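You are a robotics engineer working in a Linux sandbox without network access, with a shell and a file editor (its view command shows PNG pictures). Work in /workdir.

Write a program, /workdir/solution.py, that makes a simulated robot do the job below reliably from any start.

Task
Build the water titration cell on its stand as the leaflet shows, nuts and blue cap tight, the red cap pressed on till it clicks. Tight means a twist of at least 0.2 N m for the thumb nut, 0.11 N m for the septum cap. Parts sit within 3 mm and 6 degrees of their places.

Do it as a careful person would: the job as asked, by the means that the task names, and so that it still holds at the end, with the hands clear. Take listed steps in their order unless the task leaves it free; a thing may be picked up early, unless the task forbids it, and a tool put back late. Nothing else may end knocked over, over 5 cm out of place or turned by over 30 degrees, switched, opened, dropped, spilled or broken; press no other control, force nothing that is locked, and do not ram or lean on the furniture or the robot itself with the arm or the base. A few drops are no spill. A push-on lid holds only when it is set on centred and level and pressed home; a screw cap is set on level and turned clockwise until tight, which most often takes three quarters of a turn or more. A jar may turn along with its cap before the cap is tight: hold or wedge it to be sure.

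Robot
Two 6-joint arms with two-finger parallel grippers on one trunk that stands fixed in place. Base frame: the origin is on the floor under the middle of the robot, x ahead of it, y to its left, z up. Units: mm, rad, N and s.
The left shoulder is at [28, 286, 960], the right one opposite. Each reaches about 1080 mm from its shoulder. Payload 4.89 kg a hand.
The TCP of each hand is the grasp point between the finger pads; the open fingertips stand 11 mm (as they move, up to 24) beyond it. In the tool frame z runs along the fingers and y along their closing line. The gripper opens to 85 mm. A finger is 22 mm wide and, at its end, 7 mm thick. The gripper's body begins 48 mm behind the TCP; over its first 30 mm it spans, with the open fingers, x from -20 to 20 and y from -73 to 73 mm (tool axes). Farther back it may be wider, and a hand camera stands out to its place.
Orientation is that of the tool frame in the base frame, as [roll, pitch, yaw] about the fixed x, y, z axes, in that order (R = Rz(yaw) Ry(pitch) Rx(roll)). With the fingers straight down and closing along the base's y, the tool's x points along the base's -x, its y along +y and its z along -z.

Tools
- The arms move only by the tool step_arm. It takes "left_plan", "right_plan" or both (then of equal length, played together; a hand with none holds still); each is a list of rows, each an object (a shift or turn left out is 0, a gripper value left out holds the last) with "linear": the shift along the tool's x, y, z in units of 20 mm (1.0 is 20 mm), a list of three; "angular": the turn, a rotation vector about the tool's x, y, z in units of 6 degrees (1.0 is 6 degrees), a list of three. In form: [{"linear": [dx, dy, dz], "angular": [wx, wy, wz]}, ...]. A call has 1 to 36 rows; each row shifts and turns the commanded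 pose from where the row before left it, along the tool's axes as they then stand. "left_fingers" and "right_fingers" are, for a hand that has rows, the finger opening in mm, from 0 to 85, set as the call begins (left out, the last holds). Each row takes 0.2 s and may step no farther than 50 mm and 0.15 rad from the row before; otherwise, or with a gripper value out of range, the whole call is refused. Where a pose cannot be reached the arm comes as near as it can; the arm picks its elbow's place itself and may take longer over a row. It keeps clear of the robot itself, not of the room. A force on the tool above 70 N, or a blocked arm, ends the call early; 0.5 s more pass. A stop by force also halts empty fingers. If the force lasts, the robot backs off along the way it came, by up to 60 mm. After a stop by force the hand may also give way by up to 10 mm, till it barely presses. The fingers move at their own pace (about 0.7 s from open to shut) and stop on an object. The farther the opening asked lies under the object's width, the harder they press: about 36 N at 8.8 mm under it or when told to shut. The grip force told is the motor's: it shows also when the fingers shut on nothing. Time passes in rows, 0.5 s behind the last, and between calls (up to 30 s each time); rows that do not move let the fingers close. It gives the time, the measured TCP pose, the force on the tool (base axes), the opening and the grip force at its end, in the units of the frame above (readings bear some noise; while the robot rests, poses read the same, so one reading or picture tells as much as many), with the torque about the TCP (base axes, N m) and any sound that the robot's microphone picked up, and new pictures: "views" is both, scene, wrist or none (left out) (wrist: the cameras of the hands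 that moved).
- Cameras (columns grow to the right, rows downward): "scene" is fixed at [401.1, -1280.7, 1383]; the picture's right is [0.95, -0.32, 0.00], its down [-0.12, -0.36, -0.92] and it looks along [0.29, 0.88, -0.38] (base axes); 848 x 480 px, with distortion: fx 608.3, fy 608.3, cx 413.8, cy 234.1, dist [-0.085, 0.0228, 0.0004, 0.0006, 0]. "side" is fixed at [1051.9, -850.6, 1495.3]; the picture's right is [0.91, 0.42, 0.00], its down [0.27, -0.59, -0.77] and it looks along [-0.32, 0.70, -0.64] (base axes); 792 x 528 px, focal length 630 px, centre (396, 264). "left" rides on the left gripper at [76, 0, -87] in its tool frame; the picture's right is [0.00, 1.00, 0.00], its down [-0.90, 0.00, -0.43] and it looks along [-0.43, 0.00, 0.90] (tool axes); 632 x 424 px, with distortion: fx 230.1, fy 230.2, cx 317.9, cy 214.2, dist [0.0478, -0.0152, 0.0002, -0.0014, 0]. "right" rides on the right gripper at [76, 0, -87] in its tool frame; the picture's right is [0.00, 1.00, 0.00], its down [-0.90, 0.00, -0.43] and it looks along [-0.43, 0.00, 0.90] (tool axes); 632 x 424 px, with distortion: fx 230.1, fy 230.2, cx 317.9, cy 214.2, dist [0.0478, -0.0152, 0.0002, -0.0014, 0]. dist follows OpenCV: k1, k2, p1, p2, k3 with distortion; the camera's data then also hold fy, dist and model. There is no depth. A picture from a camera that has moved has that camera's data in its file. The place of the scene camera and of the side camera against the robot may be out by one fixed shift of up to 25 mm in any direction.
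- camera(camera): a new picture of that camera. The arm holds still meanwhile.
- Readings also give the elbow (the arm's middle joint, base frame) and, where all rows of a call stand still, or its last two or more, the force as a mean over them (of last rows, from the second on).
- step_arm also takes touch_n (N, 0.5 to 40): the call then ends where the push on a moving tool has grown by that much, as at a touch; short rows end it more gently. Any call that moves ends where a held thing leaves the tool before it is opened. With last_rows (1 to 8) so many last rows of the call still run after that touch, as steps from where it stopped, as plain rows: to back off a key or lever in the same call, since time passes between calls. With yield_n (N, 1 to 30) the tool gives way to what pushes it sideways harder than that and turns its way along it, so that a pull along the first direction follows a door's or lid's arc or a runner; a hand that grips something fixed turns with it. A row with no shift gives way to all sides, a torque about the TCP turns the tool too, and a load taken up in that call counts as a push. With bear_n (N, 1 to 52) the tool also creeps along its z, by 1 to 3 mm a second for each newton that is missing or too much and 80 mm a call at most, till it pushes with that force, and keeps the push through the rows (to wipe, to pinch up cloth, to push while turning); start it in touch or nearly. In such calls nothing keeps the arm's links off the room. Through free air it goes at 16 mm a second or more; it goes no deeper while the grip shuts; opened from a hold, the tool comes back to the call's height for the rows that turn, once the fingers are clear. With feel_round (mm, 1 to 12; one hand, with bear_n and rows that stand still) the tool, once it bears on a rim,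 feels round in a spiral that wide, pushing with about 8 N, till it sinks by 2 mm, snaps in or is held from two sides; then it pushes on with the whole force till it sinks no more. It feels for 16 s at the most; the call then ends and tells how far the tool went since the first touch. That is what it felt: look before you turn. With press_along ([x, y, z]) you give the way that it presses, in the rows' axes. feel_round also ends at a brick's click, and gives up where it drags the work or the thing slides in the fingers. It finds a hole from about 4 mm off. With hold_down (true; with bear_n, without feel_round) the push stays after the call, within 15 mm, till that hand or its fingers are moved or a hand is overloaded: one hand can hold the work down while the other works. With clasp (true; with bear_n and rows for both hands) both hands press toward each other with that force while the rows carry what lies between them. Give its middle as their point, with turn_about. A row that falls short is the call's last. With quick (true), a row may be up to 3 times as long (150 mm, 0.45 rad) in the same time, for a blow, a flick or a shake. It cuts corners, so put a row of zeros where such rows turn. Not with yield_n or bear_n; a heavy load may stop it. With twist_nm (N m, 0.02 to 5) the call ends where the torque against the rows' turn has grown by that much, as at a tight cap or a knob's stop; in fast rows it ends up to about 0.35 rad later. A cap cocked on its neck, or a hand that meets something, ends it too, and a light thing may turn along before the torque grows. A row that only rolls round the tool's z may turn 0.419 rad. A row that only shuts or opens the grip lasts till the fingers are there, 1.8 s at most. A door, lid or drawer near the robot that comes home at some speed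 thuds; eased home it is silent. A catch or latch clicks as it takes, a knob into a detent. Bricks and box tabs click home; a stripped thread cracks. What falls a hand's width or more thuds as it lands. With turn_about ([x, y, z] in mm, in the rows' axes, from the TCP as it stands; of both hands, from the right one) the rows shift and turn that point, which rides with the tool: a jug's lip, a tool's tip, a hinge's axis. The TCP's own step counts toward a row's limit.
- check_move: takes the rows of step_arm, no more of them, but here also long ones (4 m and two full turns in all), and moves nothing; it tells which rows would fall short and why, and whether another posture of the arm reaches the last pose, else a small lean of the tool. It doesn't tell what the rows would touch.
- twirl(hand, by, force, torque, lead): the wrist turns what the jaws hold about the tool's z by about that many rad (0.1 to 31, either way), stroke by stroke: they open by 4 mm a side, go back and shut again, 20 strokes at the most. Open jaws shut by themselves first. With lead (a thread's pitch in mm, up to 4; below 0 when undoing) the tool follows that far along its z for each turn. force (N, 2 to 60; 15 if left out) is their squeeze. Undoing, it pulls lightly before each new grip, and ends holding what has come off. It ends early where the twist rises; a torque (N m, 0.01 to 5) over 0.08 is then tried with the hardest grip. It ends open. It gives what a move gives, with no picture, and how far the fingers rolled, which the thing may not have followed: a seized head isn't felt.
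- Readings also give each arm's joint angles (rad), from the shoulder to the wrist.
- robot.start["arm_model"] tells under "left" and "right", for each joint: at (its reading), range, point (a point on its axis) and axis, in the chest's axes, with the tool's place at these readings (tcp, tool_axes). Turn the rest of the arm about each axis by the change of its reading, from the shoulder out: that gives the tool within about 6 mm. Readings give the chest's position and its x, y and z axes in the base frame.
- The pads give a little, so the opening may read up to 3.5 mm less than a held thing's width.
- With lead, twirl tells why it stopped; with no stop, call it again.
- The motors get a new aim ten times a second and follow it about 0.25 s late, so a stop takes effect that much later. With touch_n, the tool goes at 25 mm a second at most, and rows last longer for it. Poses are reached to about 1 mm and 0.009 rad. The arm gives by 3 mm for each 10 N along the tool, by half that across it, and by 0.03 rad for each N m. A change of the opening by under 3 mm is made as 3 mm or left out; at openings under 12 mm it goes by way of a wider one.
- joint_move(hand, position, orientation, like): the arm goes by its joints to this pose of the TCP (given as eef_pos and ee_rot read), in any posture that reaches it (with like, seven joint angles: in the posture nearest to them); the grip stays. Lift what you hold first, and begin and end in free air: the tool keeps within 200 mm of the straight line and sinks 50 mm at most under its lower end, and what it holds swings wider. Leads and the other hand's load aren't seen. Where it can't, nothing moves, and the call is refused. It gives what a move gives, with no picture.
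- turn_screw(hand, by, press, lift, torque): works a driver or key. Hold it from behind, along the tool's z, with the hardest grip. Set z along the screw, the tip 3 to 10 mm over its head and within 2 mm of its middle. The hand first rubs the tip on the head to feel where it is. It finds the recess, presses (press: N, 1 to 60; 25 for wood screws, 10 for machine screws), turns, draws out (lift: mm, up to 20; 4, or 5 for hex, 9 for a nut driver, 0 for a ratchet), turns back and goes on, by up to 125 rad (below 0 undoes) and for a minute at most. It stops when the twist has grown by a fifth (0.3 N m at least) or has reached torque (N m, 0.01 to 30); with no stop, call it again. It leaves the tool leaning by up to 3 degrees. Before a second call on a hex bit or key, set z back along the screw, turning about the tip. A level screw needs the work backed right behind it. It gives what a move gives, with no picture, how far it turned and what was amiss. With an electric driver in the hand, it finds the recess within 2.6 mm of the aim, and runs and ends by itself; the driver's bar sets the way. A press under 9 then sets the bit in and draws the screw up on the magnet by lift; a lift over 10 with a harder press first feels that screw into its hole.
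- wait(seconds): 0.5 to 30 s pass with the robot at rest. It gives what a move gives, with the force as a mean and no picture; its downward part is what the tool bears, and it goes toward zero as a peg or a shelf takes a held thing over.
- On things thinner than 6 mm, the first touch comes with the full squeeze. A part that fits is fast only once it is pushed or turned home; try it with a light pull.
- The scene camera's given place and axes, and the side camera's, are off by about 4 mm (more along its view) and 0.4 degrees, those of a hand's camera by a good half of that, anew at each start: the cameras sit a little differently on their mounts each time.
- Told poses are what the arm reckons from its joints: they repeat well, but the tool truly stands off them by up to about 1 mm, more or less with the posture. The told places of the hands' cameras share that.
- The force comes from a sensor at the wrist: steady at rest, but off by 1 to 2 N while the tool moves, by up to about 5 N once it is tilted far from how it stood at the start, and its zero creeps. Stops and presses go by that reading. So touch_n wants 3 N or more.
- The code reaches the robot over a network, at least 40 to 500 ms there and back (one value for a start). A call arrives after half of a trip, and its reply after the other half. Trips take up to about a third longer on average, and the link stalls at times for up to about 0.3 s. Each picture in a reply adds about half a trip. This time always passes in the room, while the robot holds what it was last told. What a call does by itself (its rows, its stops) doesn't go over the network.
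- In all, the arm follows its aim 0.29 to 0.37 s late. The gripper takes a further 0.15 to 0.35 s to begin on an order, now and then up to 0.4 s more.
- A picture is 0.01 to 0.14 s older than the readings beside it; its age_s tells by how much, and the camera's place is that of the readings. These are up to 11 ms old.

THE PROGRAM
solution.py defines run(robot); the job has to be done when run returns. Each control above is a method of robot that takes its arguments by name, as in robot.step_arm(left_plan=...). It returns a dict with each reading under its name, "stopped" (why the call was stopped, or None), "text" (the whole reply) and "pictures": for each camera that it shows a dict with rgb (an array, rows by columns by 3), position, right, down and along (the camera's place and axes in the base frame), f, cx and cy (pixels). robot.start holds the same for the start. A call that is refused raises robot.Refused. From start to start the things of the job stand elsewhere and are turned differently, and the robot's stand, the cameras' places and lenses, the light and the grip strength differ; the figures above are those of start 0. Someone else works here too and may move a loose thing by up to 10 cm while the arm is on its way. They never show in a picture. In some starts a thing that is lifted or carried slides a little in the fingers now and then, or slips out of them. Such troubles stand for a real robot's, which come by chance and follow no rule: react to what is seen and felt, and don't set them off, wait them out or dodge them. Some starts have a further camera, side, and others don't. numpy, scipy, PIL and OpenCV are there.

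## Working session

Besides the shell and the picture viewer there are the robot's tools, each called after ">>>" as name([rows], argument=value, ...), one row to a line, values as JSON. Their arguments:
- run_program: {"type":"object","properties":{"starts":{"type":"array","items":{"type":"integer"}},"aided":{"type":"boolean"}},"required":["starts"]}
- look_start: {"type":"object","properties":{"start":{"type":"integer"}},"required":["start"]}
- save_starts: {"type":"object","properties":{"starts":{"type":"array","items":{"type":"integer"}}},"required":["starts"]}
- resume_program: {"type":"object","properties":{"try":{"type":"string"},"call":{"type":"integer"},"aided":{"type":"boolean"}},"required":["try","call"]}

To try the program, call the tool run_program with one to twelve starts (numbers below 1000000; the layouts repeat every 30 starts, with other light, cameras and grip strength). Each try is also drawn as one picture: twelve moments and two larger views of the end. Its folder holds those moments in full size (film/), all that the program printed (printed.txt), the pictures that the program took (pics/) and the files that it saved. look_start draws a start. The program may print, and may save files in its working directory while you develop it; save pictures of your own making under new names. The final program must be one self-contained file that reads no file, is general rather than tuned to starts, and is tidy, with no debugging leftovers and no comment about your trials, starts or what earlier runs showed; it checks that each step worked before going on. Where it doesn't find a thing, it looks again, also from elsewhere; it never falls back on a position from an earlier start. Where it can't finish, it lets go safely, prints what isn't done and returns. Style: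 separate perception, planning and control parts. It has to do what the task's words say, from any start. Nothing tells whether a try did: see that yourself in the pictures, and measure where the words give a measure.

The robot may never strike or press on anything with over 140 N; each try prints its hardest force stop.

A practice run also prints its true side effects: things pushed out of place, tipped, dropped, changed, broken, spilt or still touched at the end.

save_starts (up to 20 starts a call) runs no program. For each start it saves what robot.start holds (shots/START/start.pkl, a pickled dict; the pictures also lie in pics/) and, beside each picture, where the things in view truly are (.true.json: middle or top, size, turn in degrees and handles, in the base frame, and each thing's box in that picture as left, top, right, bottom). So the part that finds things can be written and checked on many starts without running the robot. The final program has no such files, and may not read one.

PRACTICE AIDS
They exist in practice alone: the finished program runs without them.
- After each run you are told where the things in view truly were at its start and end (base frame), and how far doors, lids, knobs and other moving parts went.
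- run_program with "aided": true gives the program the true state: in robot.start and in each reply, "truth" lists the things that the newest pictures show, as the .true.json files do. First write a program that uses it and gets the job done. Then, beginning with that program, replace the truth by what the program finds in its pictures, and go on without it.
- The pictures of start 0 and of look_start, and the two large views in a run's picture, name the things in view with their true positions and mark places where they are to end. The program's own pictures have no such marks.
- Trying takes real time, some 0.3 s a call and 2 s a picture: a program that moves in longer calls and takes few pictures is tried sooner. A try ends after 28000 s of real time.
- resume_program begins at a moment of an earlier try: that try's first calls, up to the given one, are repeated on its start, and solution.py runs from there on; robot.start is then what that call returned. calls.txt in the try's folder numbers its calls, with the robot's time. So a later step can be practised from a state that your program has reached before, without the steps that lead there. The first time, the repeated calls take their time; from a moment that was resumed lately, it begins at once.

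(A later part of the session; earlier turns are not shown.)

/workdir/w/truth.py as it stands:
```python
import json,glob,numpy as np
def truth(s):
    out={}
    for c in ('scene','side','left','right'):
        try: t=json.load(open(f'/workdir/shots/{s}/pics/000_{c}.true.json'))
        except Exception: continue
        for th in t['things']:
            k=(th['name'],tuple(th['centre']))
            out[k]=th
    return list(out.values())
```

View /workdir/w/scene4.png

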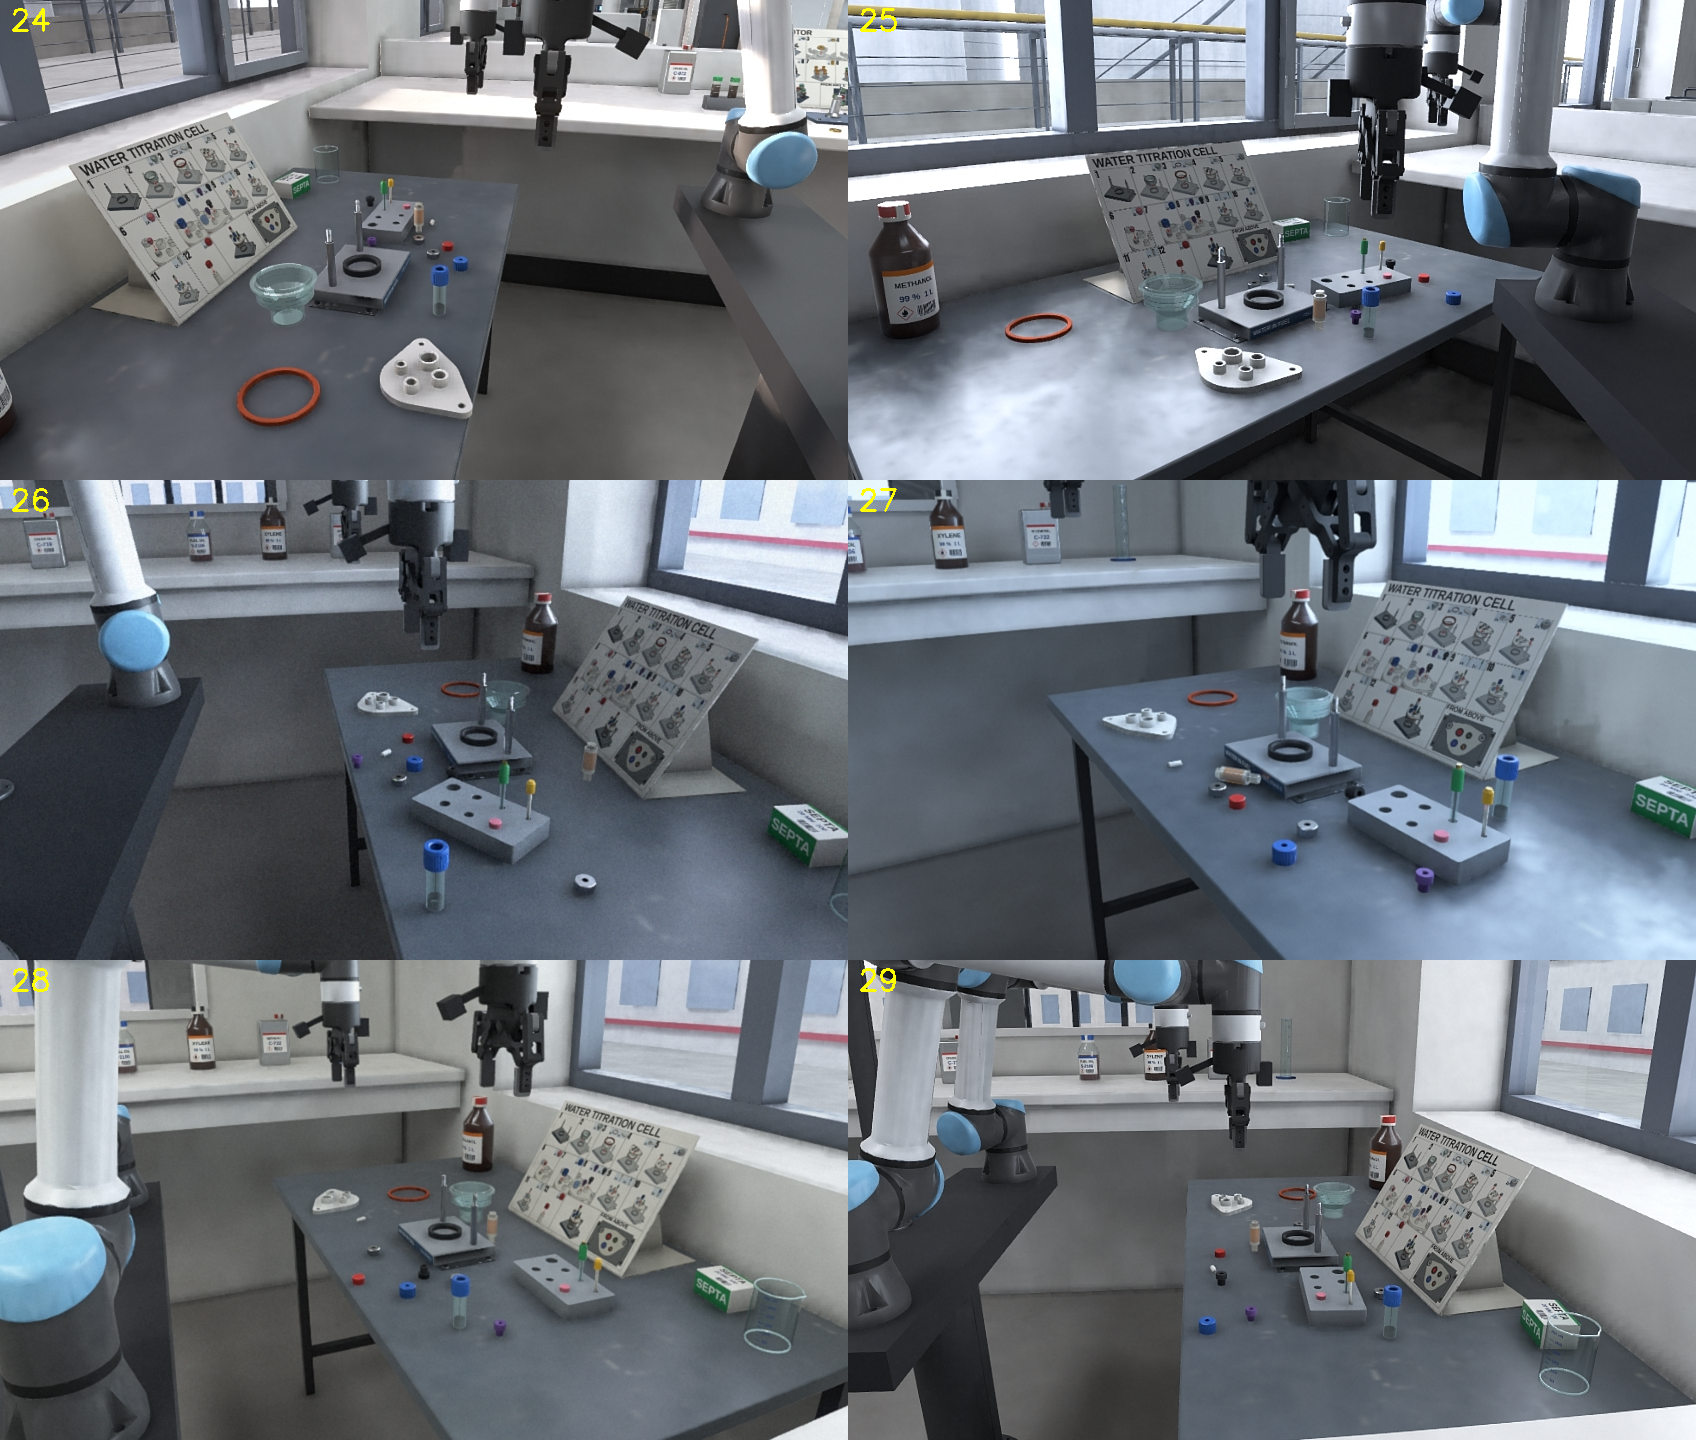

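```bash
cd /workdir; python3 -c "
import sys; sys.path.insert(0,'w')
from truth import *
for s in range(30):
    T=truth(s)
    print(s,[(t['name'],t['tilt'],t['centre'],t['yaw'],t['foot_top_z']) for t in T if t['tilt']>3])
"
```

```text
0 []
1 []
2 []
3 []
4 []
5 []
6 [('bored stopper', 180, [582.0, -225.0, 751.0], -131.0, [740.0, 762.0])]
7 [('electrode bush', 90, [805.0, 53.0, 751.0], 171.0, [737.0, 764.0])]
8 []
9 [('electrode bush', 180, [753.0, 121.0, 752.0], 176.0, [740.0, 764.0])]
10 []
11 []
12 []
13 [('drying tube', 90, [867.0, -80.0, 751.0], 179.0, [738.0, 764.0])]
14 []
15 []
16 []
17 []
18 [('drying tube', 90, [756.0, -161.0, 751.0], -176.0, [738.0, 764.0])]
19 [('drying tube', 90, [702.0, -101.0, 751.0], -85.0, [738.0, 764.0])]
20 [('drying tube', 90, [623.0, -8.0, 751.0], 15.0, [736.0, 766.0])]
21 []
22 []
23 []
24 []
25 []
26 []
27 [('electrode bush', 76, [838.0, -170.0, 750.0], -8.0, [732.0, 768.0]), ('drying tube', 90, [723.0, -34.0, 751.0], 38.0, [736.0, 766.0])]
28 [('electrode bush', 180, [618.0, -104.0, 752.0], 22.0, [740.0, 764.0])]
29 []
```

>>> look_start(start=27)

```text
time_s: 0.0
left_eef_pos: [540.3, 149.4, 1138.3]
left_ee_rot: [3.141, 0.0, 3.141]
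left_wrist_force: [0.0, 0.0, 0.0]
left_torque: [0.0, 0.0, 0.0]
left_grip_width: 85.3
left_grip_force: 0.0
left_joint angles: [0.267, 0.101, 0.0, 1.477, 1.578, 1.571, 0.269]
left_elbow: [98.9, 401.9, 1383.0]
right_eef_pos: [603.4, -372.9, 1066.0]
right_ee_rot: [-3.14, 0.0, -3.14]
right_wrist_force: [0.0, 0.0, 0.0]
right_torque: [0.0, 0.0, 0.0]
right_grip_width: 85.3
right_grip_force: 0.1
right_joint angles: [-0.161, 0.103, 0.0, 1.66, 1.765, 1.573, -0.162]
right_elbow: [104.1, -420.0, 1383.1]
chest position: [-0.1, 0.2, 960.0]
chest axes: [[1.0, 0.0, 0.0], [0.0, 1.0, 0.0], [0.0, 0.0, 1.0]]
pictures: runs/003_start27/pics/000_scene.png, runs/003_start27/pics/000_right.png, runs/003_start27/pics/000_left.png, runs/003_start27/pics/000_side.png
```

View /workdir/runs/003_start27/pics/000_side.png

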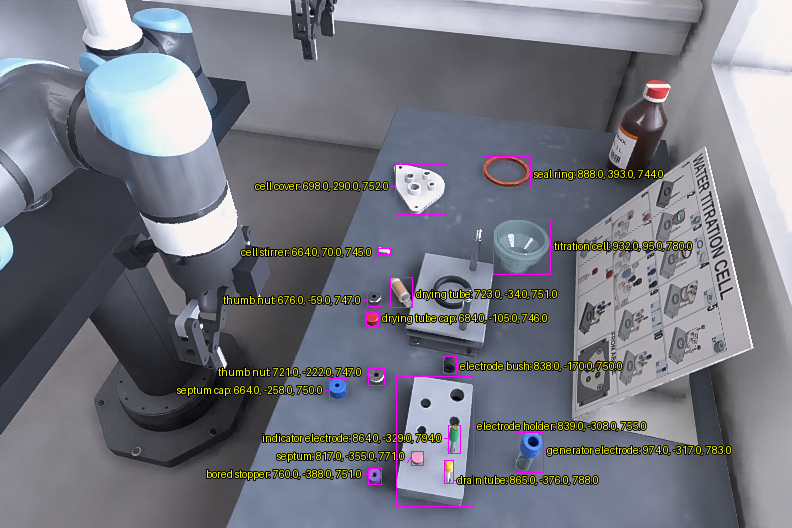

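```bash
cd /workdir; python3 -c "
import pickle,cv2,numpy as np
ims=[]
for s,c in ((2,'scene'),(27,'scene')):
    d=pickle.load(open(f'shots/{s}/start.pkl','rb'))
    im=d['pictures'][c]['rgb'][:,:,::-1]
    ims.append(im)
cv2.imwrite('w/a.png',cv2.resize(ims[0][100:310,420:700],None,fx=5,fy=5,interpolation=cv2.INTER_CUBIC))
"
```

```text
(no output)
```

View /workdir/w/a.png

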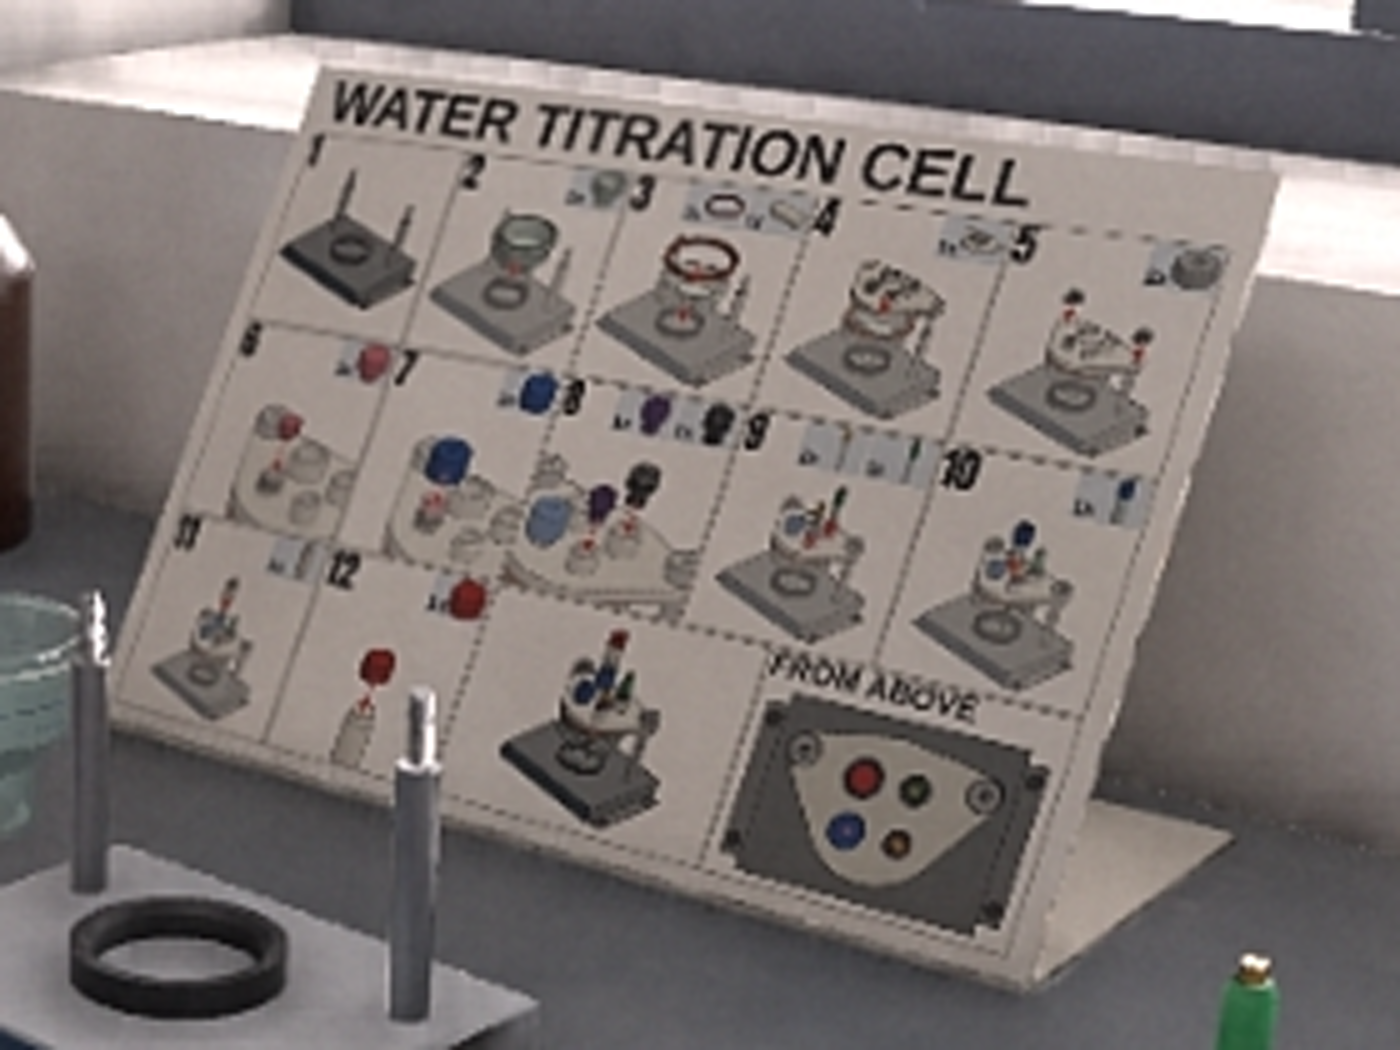

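```bash
cd /workdir; cat > w/kin_test.py <<'E'
import pickle,numpy as np
from scipy.spatial.transform import Rotation as Rot
np.set_printoptions(precision=3,suppress=True,linewidth=150)
def fk(m,q):
    R=np.eye(3);t=np.zeros(3)
    pts=[];axs=[]
    for i in range(7):
        a=np.array(m['axis'][i],float);p=np.array(m['point'][i],float)
        pts.append(R@p+t);axs.append(R@a)
        if np.linalg.norm(a)<.5: continue
        Ri=Rot.from_rotvec(a/np.linalg.norm(a)*(q[i]-m['at'][i])).as_matrix()
        t=R@(p-Ri@p)+t;R=R@Ri
    return R@np.array(m['tcp'])+t,R@np.array(m['tool_axes']).T,np.array(pts),np.array(axs)
d=pickle.load(open('shots/0/start.pkl','rb'))
for h in ('left','right'):
    m=d['arm_model'][h]
    p,R,pts,axs=fk(m,np.zeros(7))
    print(h,p,'\n',R,'\n',pts,'\n',axs)
    for s in (2,25,19):
        e=pickle.load(open(f'shots/{s}/start.pkl','rb'))
        p,R,_,_=fk(m,e[h+'_joint angles'])
        print(p+[0,0,960],e[h+'_eef_pos'],e[h+'_joint angles'],e[h+'_ee_rot'])
E
python3 w/kin_test.py
```

```text
left [159.991  43.94  816.919] 
 [[-1. -0.  0.]
 [-0.  0. -1.]
 [ 0. -1. -0.]] 
 [[ 60.    420.      0.   ]
 [ 60.068 281.963   0.   ]
 [ 60.068 281.963   0.   ]
 [ 59.968 413.021 424.977]
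 [ 59.956 412.991 816.997]
 [ 59.978 285.943 816.997]
 [160.001 185.94  816.902]] 
 [[ 0.  0. -1.]
 [-0.  1.  0.]
 [ 0.  0.  0.]
 [-0.  1. -0.]
 [ 0. -1.  0.]
 [ 1.  0. -0.]
 [-0.  1.  0.]]
[ 597.442  192.458 1138.781] [597.1, 192.3, 1138.9] [0.169, 0.18, 0.0, 1.384, 1.564, 1.571, 0.169] [-3.142, 0.0, -3.141]
[ 465.945  -93.015 1038.583] [464.9, -93.5, 1039.0] [0.696, 0.375, 0.0, 1.388, 1.763, 1.573, 0.698] [-3.142, 0.002, -3.14]
[ 670.933  349.748 1049.184] [671.1, 349.4, 1050.4] [-0.105, 0.278, 0.0, 1.491, 1.766, 1.571, -0.105] [3.142, 0.0, -3.142]
right [160.099 -43.996 817.121] 
 [[-1.  0. -0.]
 [-0. -0.  1.]
 [ 0.  1.  0.]] 
 [[  60.    -420.       0.   ]
 [  59.999 -281.97     0.   ]
 [  59.999 -281.97     0.   ]
 [  60.038 -412.979  425.042]
 [  60.165 -413.009  817.056]
 [  60.157 -286.027  817.056]
 [ 160.178 -186.097  817.1  ]] 
 [[ 0.  0.  1.]
 [-0.  1.  0.]
 [ 0.  0.  0.]
 [-0.  1. -0.]
 [ 0. -1. -0.]
 [-1. -0.  0.]
 [-0.  1.  0.]]
[ 616.934 -262.424 1134.859] [616.7, -262.7, 1134.7] [0.042, 0.168, 0.0, 1.408, 1.576, 1.571, 0.042] [-3.141, 0.0, -3.141]
[ 207.661 -910.864 1066.729] [208.1, -910.9, 1066.3] [-1.543, 0.024, 0.0, 1.742, 1.766, 1.571, -1.543] [3.141, 0.0, 3.141]
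[ 522.33  -200.637 1095.571] [522.4, -201.1, 1095.3] [0.176, 0.01, 0.0, 1.682, 1.693, 1.567, 0.178] [3.138, 0.0, 3.14]
```

```bash
cd /workdir; cat > w/lib0.py <<'E'
import numpy as np, pickle, time
from scipy.spatial.transform import Rotation as Rot
np.set_printoptions(precision=2,suppress=True,linewidth=160)
SIDE={'left':1,'right':-1}
def Rz(a): c,s=np.cos(a),np.sin(a); return np.array([[c,-s,0],[s,c,0],[0,0,1.]])
def Ry(a): c,s=np.cos(a),np.sin(a); return np.array([[c,0,s],[0,1.,0],[-s,0,c]])
def Rx(a): c,s=np.cos(a),np.sin(a); return np.array([[1.,0,0],[0,c,-s],[0,s,c]])
DOWN=np.diag([-1.,1,-1])
def ik(h,p,R):
    s=SIDE[h]; w=p-242*R[:,2]-np.array([60,420*s,960.])
    r=np.hypot(w[0],w[1])
    if r<140: return None
    psi=np.arctan2(w[1],w[0])+s*np.arcsin(134/r)
    A=Rz(psi); z=A.T@R[:,2]; w=A.T@w
    q5=np.arccos(np.clip(-s*z[1],-1,1)); phi=np.arctan2(-z[0],-z[2])
    x,zz=w[0]-100*np.cos(phi),w[2]+100*np.sin(phi)
    d=np.hypot(x,zz)
    c=(d*d-425**2-392**2)/(2*425*392)
    if abs(c)>1: return None,d
    q3=np.arccos(c); q1=np.arctan2(x,zz)-np.arctan2(392*np.sin(q3),425+392*np.cos(q3))
    R0=np.array([[-1,0,0],[0,0,-s],[0,-s,0.]])
    M=(A@Ry(phi)@Rx(s*q5)).T@R@R0.T
    q6=np.arctan2(M[0,2],M[0,0])
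    return np.array([-s*psi,q1,0,q3,q1+q3-phi,q5,q6]),d
def tool(yaw=0,tilt=0,az=0):
    """fingers down, turned by yaw, then leaning by tilt toward azimuth az (degrees)"""
    a=np.radians(az)
    return Rot.from_rotvec(np.radians(tilt)*np.array([np.sin(a),-np.cos(a),0])).as_matrix()@Rz(np.radians(yaw))@DOWN
class Bot:
    def __init__(s,robot):
        s.r=robot; s.last=robot.start; s.shots=[]
    def pose(s,h):
        return np.array(s.last[h+'_eef_pos']),Rot.from_euler('xyz',s.last[h+'_ee_rot']).as_matrix()
    def rows(s,p0,R0,p1,R1,step=45,ang=.14):
        rv=Rot.from_matrix(R0.T@R1).as_rotvec()
        n=max(1,int(np.ceil(max(np.linalg.norm(p1-p0)/step,np.linalg.norm(rv)/ang))))
        out=[];R=R0
        for i in range(n):
            out.append({'linear':list(R.T@(p1-p0)/n/20),'angular':list(np.degrees(rv)/n/6)})
            R=R@Rot.from_rotvec(rv/n).as_matrix()
        return out
    def go(s,h,p,R=None,fingers=None,step=45,**kw):
        p0,R0=s.pose(h); p=np.array(p,float)
        if R is None: R=R0
        rows=s.rows(p0,R0,p,R,step)
        if fingers is not None: kw[h+'_fingers']=fingers
        for i in range(0,len(rows),36):
            s.last=s.r.step_arm(**{h+'_plan':rows[i:i+36]},**kw)
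            if s.last['stopped']: break
        p1,R1=s.pose(h)
        print(h,'go',p,'err',p1-p,'rot',np.degrees(Rot.from_matrix(R1@R.T).as_rotvec()),'F',s.last[h+'_wrist_force'],'w',s.last[h+'_grip_width'],'t',s.last['time_s'],s.last['stopped'])
        return s.last
    def snap(s,c,tag=''):
        r=s.r.camera(camera=c); s.shots.append((tag,c,r)); return r
    def save(s,name='shots.pkl'):
        pickle.dump(s.shots,open(name,'wb'))
E
cat > w/exp1.py <<'E'
def run(robot):
    import os
    print(os.getcwd(), os.listdir('.'), [a for a in dir(robot) if not a.startswith('_')])
    b=Bot(robot)
    print(robot.start.keys()); 
    print(robot.start.get('truth'))
    b.go('left',[500,400,1100],tool())
    h='right'
    b.go(h,[750,-150,1050],tool(0))
    r=b.snap(h,'a'); print(r.keys()); print(r['text'])
    b.go(h,[850,-100,1000],tool(20,20,20)); b.snap(h,'b')
    b.go(h,[880,-60,930],tool(20,25,20)); b.snap(h,'b')
    b.go(h,[900,-100,1080],tool(0,50,0)); b.snap(h,'c')
    b.go(h,[1000,-100,1080],tool(0,70,0)); b.snap(h,'c')
    b.go(h,[1050,-100,1060],tool(0,75,0)); b.snap(h,'c')
    b.snap('scene');b.snap('side')
    b.save()
E
cat w/lib0.py w/exp1.py > solution.py; python3 -c "
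exec(open('w/lib0.py').read())
d=pickle.load(open('shots/25/start.pkl','rb'))
for h in SIDE: print(ik(h,np.array(d[h+'_eef_pos']),Rot.from_euler('xyz',d[h+'_ee_rot']).as_matrix()),d[h+'_joint angles'])
print(ik('right',np.array([1050,-100,1060.]),tool(0,75,0)),tool(0,75,0))
print(ik('right',np.array([880,-60,930.]),tool(20,25,20)))
"
```

```text
(array([0.7 , 0.37, 0.  , 1.39, 1.76, 1.57, 0.7 ]), np.float64(627.9922747809853)) [0.696, 0.375, 0.0, 1.388, 1.763, 1.573, 0.698]
(array([-1.54,  0.02,  0.  ,  1.74,  1.77,  1.57, -1.54]), np.float64(526.7257098583864)) [-1.543, 0.024, 0.0, 1.742, 1.766, 1.571, -1.543]
(array([0.24, 1.22, 0.  , 0.55, 3.07, 1.8 , 0.06]), np.float64(786.3787345403451)) [[-0.26  0.    0.97]
 [ 0.    1.    0.  ]
 [-0.97  0.   -0.26]]
(array([ 0.25,  0.86,  0.  ,  1.05,  2.34,  1.53, -0.09]), np.float64(706.9107472773519))
```

>>> run_program(starts=[0], aided=true)

```text
start 0: the program ran to its end; ended at 16 s after 15 calls; force stops 0; side effects: none; picture: runs/004_start0/film.png
truly, at the start (base frame, mm): titration cell middle [769.0, 54.0, 780.0], turned 117.0 degrees; cell stirrer middle [814.0, -247.0, 745.0], turned -116.0 degrees; seal ring middle [1048.0, 291.0, 744.0], turned 91.0 degrees; cell cover middle [736.0, 237.0, 752.0], turned 3.0 degrees; septum middle [865.0, -424.0, 771.0], turned -105.0 degrees; electrode bush middle [687.0, -181.0, 752.0], turned -177.0 degrees; bored stopper middle [793.0, -457.0, 751.0], turned 2.0 degrees; indicator electrode middle [917.0, -414.0, 794.0], turned -105.0 degrees; drain tube middle [904.0, -459.0, 788.0], turned -105.0 degrees; generator electrode middle [702.0, -257.0, 783.0], turned 89.0 degrees; drying tube middle [997.0, -81.0, 775.0], turned -42.0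 degrees; thumb nut middle [876.0, -236.0, 747.0], turned 155.0 degrees; thumb nut middle [773.0, -177.0, 747.0], turned 141.0 degrees; septum cap middle [989.0, -218.0, 750.0], turned -38.0 degrees; drying tube cap middle [712.0, -110.0, 746.0], turned 175.0 degrees; electrode holder middle [899.0, -386.0, 755.0], turned -105.0 degrees
truly, at the end (base frame, mm): titration cell middle [769.0, 54.0, 780.0], turned 117.0 degrees; cell stirrer middle [814.0, -247.0, 745.0], turned -116.0 degrees; seal ring middle [1048.0, 291.0, 744.0], turned 91.0 degrees; cell cover middle [736.0, 237.0, 752.0], turned 3.0 degrees; septum middle [865.0, -424.0, 771.0], turned -105.0 degrees; electrode bush middle [687.0, -181.0, 752.0], turned -177.0 degrees; bored stopper middle [793.0, -457.0, 751.0], turned 2.0 degrees; indicator electrode middle [917.0, -414.0, 794.0], turned -105.0 degrees; drain tube middle [904.0, -459.0, 788.0], turned -105.0 degrees; generator electrode middle [702.0, -257.0, 783.0], turned 89.0 degrees; drying tube middle [997.0, -81.0, 775.0], turned -42.0 degrees; thumb nut middle [876.0, -236.0, 747.0], turned 155.0 degrees; thumb nut middle [773.0, -177.0, 747.0], turned 141.0 degrees; septum cap middle [989.0, -218.0, 750.0], turned -38.0 degrees; drying tube cap middle [712.0, -110.0, 746.0], turned 175.0 degrees; leaflet middle [1170.0, -106.0, 873.0], turned -83.0 degrees
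4.0], 'yaw': -105.0, 'tilt': 0, 'foot_top_z': [764.0, 778.0]}, {'name': 'electrode bush', 'centre': [687.0, -181.0, 752.0], 'size': [22.0, 22.0, 24.0], 'yaw': -177.0, 'tilt': 0, 'foot_top_z': [740.0, 764.0]}, {'name': 'bored stopper', 'centre': [793.0, -457.0, 751.0], 'size': [19.0, 19.0, 22.0], 'yaw': 2.0, 'tilt': 0, 'foot_top_z': [740.0, 762.0]}, {'name': 'indicator electrode', 'centre': [917.0, -414.0, 794.0], 'size': [14.0, 14.0, 101.0], 'yaw': -105.0, 'tilt': 0, 'foot_top_z': [744.0, 845.0]}, {'name': 'drain tube', 'centre': [904.0, -459.0, 788.0], 'size': [12.0, 12.0, 88.0], 'yaw': -105.0, 'tilt': 2, 'foot_top_z': [744.0, 832.0]}, {'name': 'generator electrode', 'centre': [702.0, -257.0, 783.0], 'size': [28.0, 28.0, 86.0], 'yaw': 89.0, 'tilt': 0, 'foot_top_z': [740.0, 826.0]}, {'name': 'drying tube', 'centre': [997.0, -81.0, 775.0], 'size': [22.0, 22.0, 70.0], 'yaw': -42.0, 'tilt': 0, 'foot_top_z': [740.0, 810.0]}, {'name': 'thumb nut', 'centre': [876.0, -236.0, 747.0], 'size': [26.0, 26.0, 15.0], 'yaw': 155.0, 'tilt': 0, 'foot_top_z': [740.0, 755.0]}, {'name': 'thumb nut', 'centre': [773.0, -177.0, 747.0], 'size': [26.0, 26.0, 15.0], 'yaw': 141.0, 'tilt': 0, 'foot_top_z': [740.0, 755.0]}, {'name': 'septum cap', 'centre': [989.0, -218.0, 750.0], 'size': [28.0, 28.0, 20.0], 'yaw': -38.0, 'tilt': 0, 'foot_top_z': [740.0, 759.0]}, {'name': 'drying tube cap', 'centre': [712.0, -110.0, 746.0], 'size': [23.0, 23.0, 13.0], 'yaw': 175.0, 'tilt': 0, 'foot_top_z': [740.0, 753.0]}, {'name': 'electrode holder', 'centre': [899.0, -386.0, 755.0], 'size': [184.0, 96.0, 30.0], 'yaw': -105.0, 'tilt': 0, 'foot_top_z': [740.0, 770.0]}]
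left go [ 500.  400. 1100.] err [-0.3  0.   0. ] rot [-0.21 -0.23  0.03] F [0.2, 0.3, -0.1] w 85.3 t 2.1 None
right go [ 750. -150. 1050.] err [ 0.1  0.4 -0.9] rot [-0.21  0.   -0.03] F [-0.7, -0.9, -0.2] w 85.3 t 4.6 None
dict_keys(['stopped', 'text', 'taken', 'truth', 'pictures'])
taken
right go [ 850. -100. 1000.] err [ 0.1 -0.4  0.9] rot [ 0.04  0.14 -0.28] F [-1.7, -0.8, -0.4] w 85.3 t 6.7 None
right go [880. -60. 930.] err [-0.4  0.7  0.2] rot [-0.04  0.01  0.3 ] F [-1.7, -0.1, -0.7] w 85.3 t 8.4 None
right go [ 900. -100. 1080.] err [ 0.3 -0.8 -0.2] rot [ 0.17 -0.08 -0.  ] F [-1.1, 1.0, 0.1] w 85.3 t 10.9 None
right go [1000. -100. 1080.] err [-0.9  0.5  0. ] rot [-0.07  0.27  0.01] F [-2.4, 1.1, 0.4] w 85.3 t 12.8 None
right go [1050. -100. 1060.] err [ 0.6 -0.4  0.5] rot [-0.02 -0.   -0.18] F [-2.0, 0.6, 0.5] w 85.3 t 14.6 None
```

```bash
cd /workdir; ls runs/004_start0 runs/004_start0/*/; cat runs/004_start0/calls.txt | cut -c1-200; head -c 700 runs/004_start0/printed.txt; python3 -c "
import cv2,glob,numpy as np
f=sorted(glob.glob('runs/004_start0/pics/*right.png'))
print(f)
ims=[cv2.imread(x) for x in f][-6:]
cv2.imwrite('w/a.png',np.vstack([np.hstack(ims[i:i+2]) for i in (0,2,4)]))
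"
```

```text
runs/004_start0:
calls.txt
film
film.png
pics
printed.txt
shots.pkl
solution.py

runs/004_start0/film/:
00_0s.png
01_0s.png
02_7s.png
03_7s.png
04_7s.png
05_13s.png
06_13s.png
07_15s.png
08_15s.png
09_15s.png
10_16s.png
11_16s.png

runs/004_start0/pics/:
000_left.json
000_left.png
000_right.json
000_right.png
000_scene.json
000_scene.png
000_side.json
000_side.png
003_right.json
003_right.png
006_right.json
006_right.png
008_right.json
008_right.png
010_right.json
010_right.png
013_right.json
013_right.png
015_right.json
015_right.png
016_scene.json
016_scene.png
017_side.json
017_side.png
1 2.1 s step_arm
2 4.6 s step_arm
3 4.8 s camera
4 6.7 s step_arm
5 6.9 s camera
6 8.4 s step_arm
7 8.6 s camera
8 10.9 s step_arm
9 11.2 s camera
10 12.8 s step_arm
11 13.1 s camera
12 14.6 s step_arm
13 14.8 s camera
14 15.2 s camera
15 15.6 s camera
/workdir/runs/004_start0 ['.link', 'solution.py', 'printed.txt', 'pics'] ['Refused', 'start']
dict_keys(['stopped', 'text', 'time_s', 'left_eef_pos', 'left_ee_rot', 'left_wrist_force', 'left_torque', 'left_grip_width', 'left_grip_force', 'left_joint angles', 'left_elbow', 'right_eef_pos', 'right_ee_rot', 'right_wrist_force', 'right_torque', 'right_grip_width', 'right_grip_force', 'right_joint angles', 'right_elbow', 'chest position', 'chest axes', 'truth', 'pictures', 'arm_model'])
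[{'name': 'titration cell', 'centre': [769.0, 54.0, 780.0], 'size': [108.0, 108.0, 81.0], 'yaw': 117.0, 'tilt': 0, 'foot_top_z': [740.0, 821.0]}, {'name': 'cell stirrer', 'centre': [814.0, -247.0, 745.0], 'size': ['runs/004_start0/pics/000_right.png', 'runs/004_start0/pics/003_right.png', 'runs/004_start0/pics/006_right.png', 'runs/004_start0/pics/008_right.png', 'runs/004_start0/pics/010_right.png', 'runs/004_start0/pics/013_right.png', 'runs/004_start0/pics/015_right.png']
```

View /workdir/w/a.png

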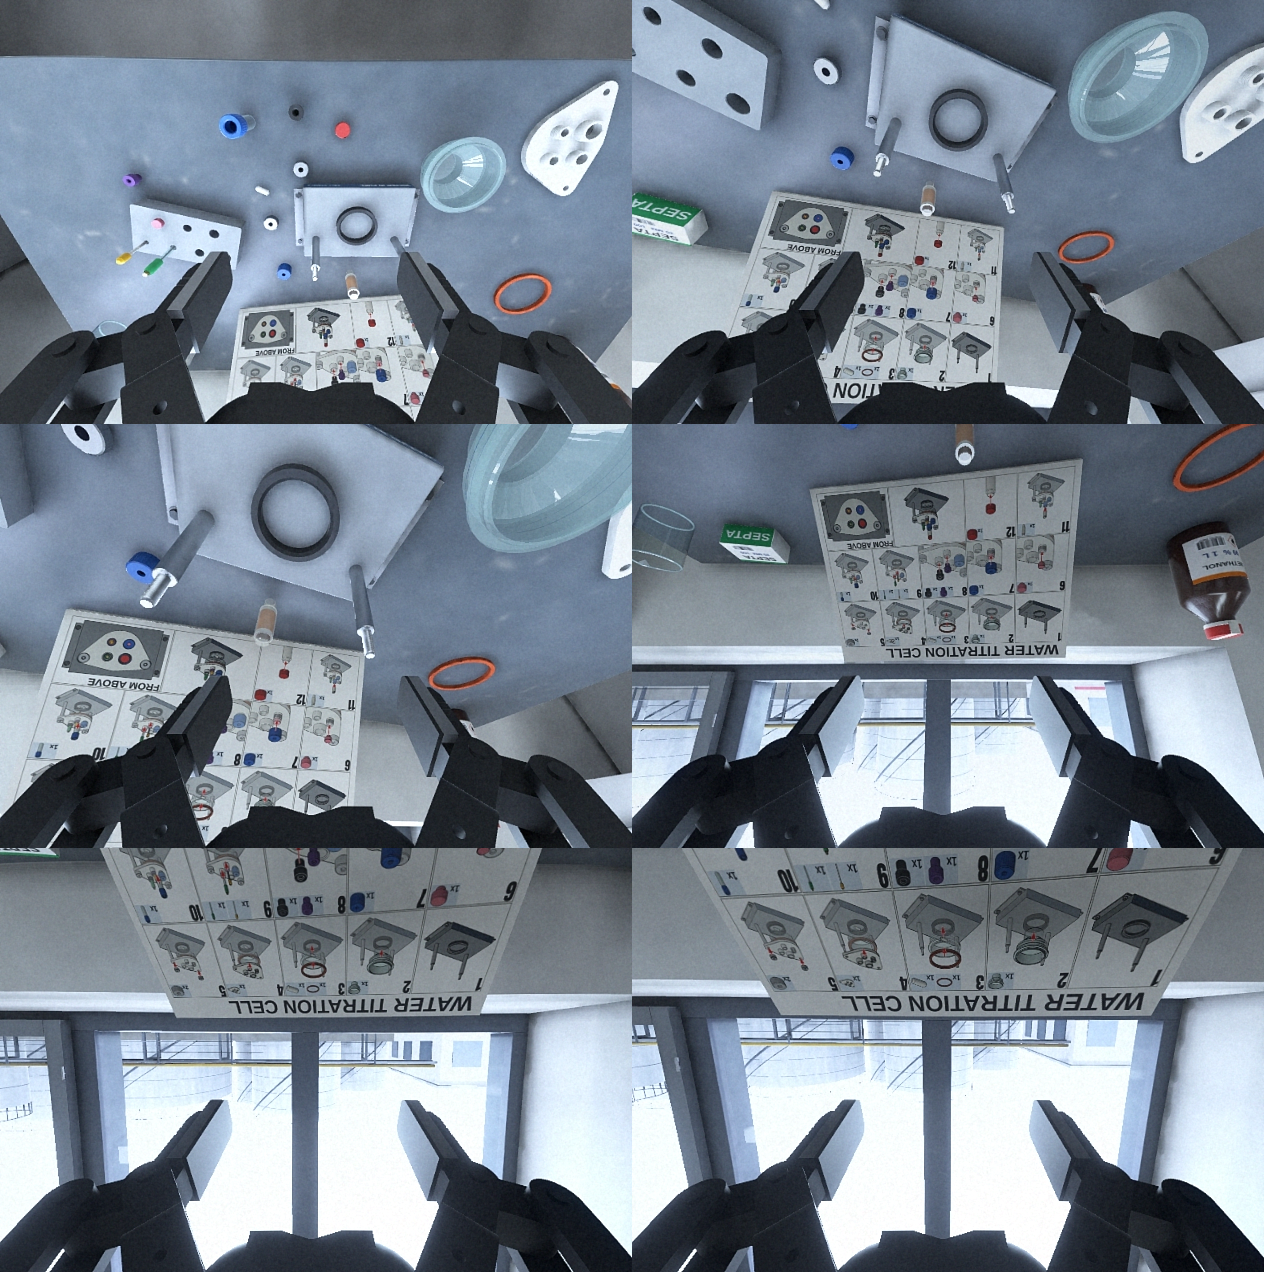

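```bash
cd /workdir; cat > w/exp2.py <<'E'
def run(robot):
    b=Bot(robot)
    b.go('left',[500,400,1100],tool())
    h='right'
    b.go(h,[750,-150,1050],tool(7,50,7))
    c=np.array([1170,-106,873.]); A=Rz(np.radians(7)); t=np.radians(26)
    n=A@[-np.cos(t),0,np.sin(t)]; u=A@[np.sin(t),0,np.cos(t)]; l=A@[0,1,0]
    R=tool(7,52,7)
    for v in (85,0,-60):
        for w in ((-130,0,130) if v!=0 else (130,0,-130)):
            cam=c+u*v+l*w+n*135
            p=cam-R@[76,0,-87]
            print('gap',(p+R[:,2]*11-c)@n, ik(h,p,R))
            b.go(h,p,R); b.snap(h,'l')
    b.save()
E
cat w/lib0.py w/exp2.py > solution.py
```

```text
(no output)
```

>>> run_program(starts=[0])

```text
start 0: the program ran to its end; ended at 20 s after 20 calls; force stops 0; side effects: none; picture: runs/005_start0/film.png
truly, at the start (base frame, mm): titration cell middle [769.0, 54.0, 780.0], turned 117.0 degrees; cell stirrer middle [814.0, -247.0, 745.0], turned -116.0 degrees; seal ring middle [1048.0, 291.0, 744.0], turned 91.0 degrees; cell cover middle [736.0, 237.0, 752.0], turned 3.0 degrees; septum middle [865.0, -424.0, 771.0], turned -105.0 degrees; electrode bush middle [687.0, -181.0, 752.0], turned -177.0 degrees; bored stopper middle [793.0, -457.0, 751.0], turned 2.0 degrees; indicator electrode middle [917.0, -414.0, 794.0], turned -105.0 degrees; drain tube middle [904.0, -459.0, 788.0], turned -105.0 degrees; generator electrode middle [702.0, -257.0, 783.0], turned 89.0 degrees; drying tube middle [997.0, -81.0, 775.0], turned -42.0 degrees; thumb nut middle [876.0, -236.0, 747.0], turned 155.0 degrees; thumb nut middle [773.0, -177.0, 747.0], turned 141.0 degrees; septum cap middle [989.0, -218.0, 750.0], turned -38.0 degrees; drying tube cap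 middle [712.0, -110.0, 746.0], turned 175.0 degrees; electrode holder middle [899.0, -386.0, 755.0], turned -105.0 degrees
truly, at the end (base frame, mm): titration cell middle [769.0, 54.0, 780.0], turned 117.0 degrees; cell stirrer middle [814.0, -247.0, 745.0], turned -116.0 degrees; seal ring middle [1048.0, 291.0, 744.0], turned 91.0 degrees; cell cover middle [736.0, 237.0, 752.0], turned 3.0 degrees; septum middle [865.0, -424.0, 771.0], turned -105.0 degrees; electrode bush middle [687.0, -181.0, 752.0], turned -177.0 degrees; bored stopper middle [793.0, -457.0, 751.0], turned 2.0 degrees; indicator electrode middle [917.0, -414.0, 794.0], turned -105.0 degrees; drain tube middle [904.0, -459.0, 788.0], turned -105.0 degrees; generator electrode middle [702.0, -257.0, 783.0], turned 89.0 degrees; drying tube middle [997.0, -81.0, 775.0], turned -42.0 degrees; thumb nut middle [876.0, -236.0, 747.0], turned 155.0 degrees; thumb nut middle [773.0, -177.0, 747.0], turned 141.0 degrees; septum cap middle [989.0, -218.0, 750.0], turned -38.0 degrees; drying tube cap middle [712.0, -110.0, 746.0], turned 175.0 degrees; leaflet middle [1170.0, -106.0, 873.0], turned -83.0 degrees
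left go [ 500.  400. 1100.] err [-0.3  0.   0. ] rot [-0.21 -0.23  0.03] F [0.2, 0.3, -0.1] w 85.3 t 2.1 None
right go [ 750. -150. 1050.] err [-0.7  0.4  0.2] rot [-0.03  0.38 -0.13] F [-1.9, 0.1, 0.3] w 85.3 t 4.4 None
gap 23.34024662593711 (None, np.float64(919.3209974517722))
right go [1216.88 -231.22 1014.9 ] err [-110.58   18.92   10.2 ] rot [-0.06  0.37 -0.11] F [-1.6, 0.7, 0.2] w 85.3 t 7.3 None
gap 23.34024662593715 (None, np.float64(934.0678977329095))
right go [1201.04 -102.19 1014.9 ] err [ -94.64 -108.91   10.3 ] rot [-0.05  0.32 -0.22] F [-2.4, 1.5, -0.6] w 85.3 t 8.8 None
gap 23.34024662593721 (None, np.float64(964.61088749743))
right go [1185.2    26.84 1014.9 ] err [ -78.9  -235.74    9.2 ] rot [-0.14 -0.16 -0.13] F [-2.4, 0.1, 1.1] w 85.3 t 10.3 None
gap 23.34024662593728 (None, np.float64(921.8549185566227))
right go [1148.21   22.3   938.51] err [ -42.21 -226.6    83.89] rot [-0.17 -0.22 -0.17] F [-1.6, 0.6, -0.1] w 85.3 t 11.8 None
gap 23.340246625937223 (None, np.float64(889.9824882350198))
right go [1164.05 -106.73  938.51] err [-57.65 -95.87  81.89] rot [-0.17 -0.22 -0.17] F [-2.0, 0.9, 0.5] w 85.3 t 13.3 None
gap 23.34024662593717 (None, np.float64(874.5214712482115))
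right go [1179.9  -235.76  938.51] err [-73.    31.96  79.89] rot [-0.17 -0.22 -0.17] F [-1.9, 1.1, 0.9] w 85.3 t 14.9 None
gap 23.340246625937233 (None, np.float64(846.6170745335733))
right go [1153.79 -238.97  884.58] err [-44.09  32.07 121.92] rot [ 0.09 -0.3   0.15] F [-1.6, 1.3, 0.7] w 85.3 t 16.4 None
gap 23.340246625937286 (None, np.float64(862.5566177670004))
right go [1137.95 -109.94  884.58] err [-28.05 -91.16 114.02] rot [ 0.11 -0.42  0.15] F [-2.2, -0.2, 0.2] w 85.3 t 17.9 None
gap 23.340246625937336 (None, np.float64(895.3017692675376))
right go [1122.11   19.1   884.58] err [ -13.51 -211.3   109.02] rot [ 0.11 -0.47  0.1 ] F [-1.3, 0.5, -0.2] w 85.3 t 19.4 None
```

```bash
cd /workdir; cat > w/exp2.py <<'E'
def run(robot):
    b=Bot(robot)
    b.go('left',[450,450,1100],tool())
    h='right'
    b.go(h,[800,0,1050],tool(30,50,30))
    r=b.snap(h,'x')
    L=[t for t in r['truth'] if t['name']=='leaflet'][0]; print(L)
    az=L['yaw']+90
    c=np.array(L['centre']); A=Rz(np.radians(az)); t=np.radians(26)
    n=A@[-np.cos(t),0,np.sin(t)]; u=A@[np.sin(t),0,np.cos(t)]; l=A@[0,1,0]
    R=tool(az,55,az)
    for v in (75,0,-60):
        for w in ((-130,0,130) if v!=0 else (130,0,-130)):
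            for d in range(135,260,5):
                cam=c+u*v+l*w+n*d
                p=cam-R@[76,0,-87]
                if ik(h,p,R)[1]<810: break
            print(d)
            b.go(h,p,R); b.snap(h,'l')
    b.save()
E
cat w/lib0.py w/exp2.py > solution.py
```

```text
(no output)
```

>>> run_program(starts=[26], aided=true)

```text
start 26: the program ran to its end; ended at 23 s after 21 calls; force stops 0; side effects: none; picture: runs/006_start26/film.png
truly, at the start (base frame, mm): titration cell middle [824.0, 259.0, 780.0], turned 29.0 degrees; cell stirrer middle [544.0, 141.0, 745.0], turned -140.0 degrees; seal ring middle [802.0, 483.0, 744.0], turned -15.0 degrees; cell cover middle [579.0, 401.0, 752.0], turned -60.0 degrees; septum middle [640.0, -185.0, 771.0], turned -56.0 degrees; electrode bush middle [637.0, 15.0, 752.0], turned 9.0 degrees; bored stopper middle [484.0, 101.0, 751.0], turned 38.0 degrees; indicator electrode middle [667.0, -139.0, 794.0], turned -56.0 degrees; drain tube middle [691.0, -178.0, 788.0], turned -56.0 degrees; generator electrode middle [526.0, -293.0, 783.0], turned -125.0 degrees; drying tube middle [866.0, -37.0, 775.0], turned -107.0 degrees; thumb nut middle [714.0, -305.0, 747.0], turned -119.0 degrees; thumb nut middle [544.0, 21.0, 747.0], turned 43.0 degrees; septum cap middle [583.0, 72.0, 750.0], turned -159.0 degrees; drying tube cap middle [598.0, 196.0, 746.0], turned 40.0 degrees; electrode holder middle [634.0, -133.0, 755.0], turned -56.0 degrees
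truly, at the end (base frame, mm): titration cell middle [824.0, 259.0, 780.0], turned 29.0 degrees; cell stirrer middle [544.0, 141.0, 745.0], turned -140.0 degrees; seal ring middle [802.0, 483.0, 744.0], turned -15.0 degrees; cell cover middle [579.0, 401.0, 752.0], turned -60.0 degrees; septum middle [640.0, -185.0, 771.0], turned -56.0 degrees; electrode bush middle [637.0, 15.0, 752.0], turned 9.0 degrees; bored stopper middle [484.0, 101.0, 751.0], turned 38.0 degrees; indicator electrode middle [667.0, -139.0, 794.0], turned -56.0 degrees; drain tube middle [691.0, -178.0, 788.0], turned -56.0 degrees; generator electrode middle [526.0, -293.0, 783.0], turned -125.0 degrees; drying tube middle [866.0, -37.0, 775.0], turned -107.0 degrees; thumb nut middle [714.0, -305.0, 747.0], turned -119.0 degrees; thumb nut middle [544.0, 21.0, 747.0], turned 43.0 degrees; septum cap middle [583.0, 72.0, 750.0], turned -159.0 degrees; drying tube cap middle [598.0, 196.0, 746.0], turned 40.0 degrees; leaflet middle [1036.0, 77.0, 873.0], turned -96.0 degrees
left go [ 450.  450. 1100.] err [-0.3 -0.2 -0.4] rot [-0.21 -0.11 -0.03] F [-0.3, -0.1, -0.1] w 85.1 t 1.2 None
right go [ 800.    0. 1050.] err [-0.4 -0.4  0.4] rot [-0.41  0.07 -0.09] F [-1.1, 4.0, -1.5] w 85.1 t 3.6 None
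{'name': 'leaflet', 'centre': [1036.0, 77.0, 873.0], 'size': [420.0, 193.0, 265.0], 'yaw': -96.0, 'tilt': 0, 'foot_top_z': [740.0, 1005.0]}
150
right go [1035.26  -53.64 1018.52] err [0.24 0.24 0.28] rot [ 0.26 -0.2   0.18] F [1.5, 3.2, -1.0] w 85.1 t 6.9 None
255
right go [ 954.99   85.51 1064.55] err [ 0.21 -0.21  0.35] rot [ 0.04  0.22 -0.08] F [1.7, 2.5, -2.5] w 85.1 t 9.8 None
255
right go [ 968.58  214.8  1064.55] err [ -13.38 -129.5     0.35] rot [ 0.04  0.22 -0.08] F [1.6, 2.6, -2.3] w 85.1 t 11.3 None
255
right go [935.88 218.24 997.14] err [  16.62 -126.04   63.26] rot [-0.01 -0.23  0.14] F [1.6, 3.1, -1.4] w 85.1 t 12.8 None
210
right go [962.52  84.72 977.41] err [-0.62  0.98 -0.61] rot [0.14 0.21 0.18] F [1.1, 3.7, -1.7] w 85.1 t 15.2 None
135
right go [1015.97  -51.61  944.53] err [-1.17 -0.29  0.27] rot [0.13 0.1  0.06] F [1.4, 3.8, -0.6] w 85.1 t 17.3 None
135
right go [989.81 -48.86 890.61] err [ 0.29 -0.74 -1.01] rot [ 0.05 -0.01 -0.15] F [1.8, 2.8, -0.7] w 85.1 t 18.9 None
175
right go [967.64  84.18 908.14] err [-0.04  0.62 -0.54] rot [-0.14 -0.16 -0.28] F [1.5, 2.6, -1.2] w 85.1 t 20.9 None
255
right go [909.72 220.99 943.21] err [  42.48 -101.49  -26.41] rot [-0.02 -0.29  0.03] F [1.2, 3.7, -1.6] w 85.1 t 22.7 None
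```

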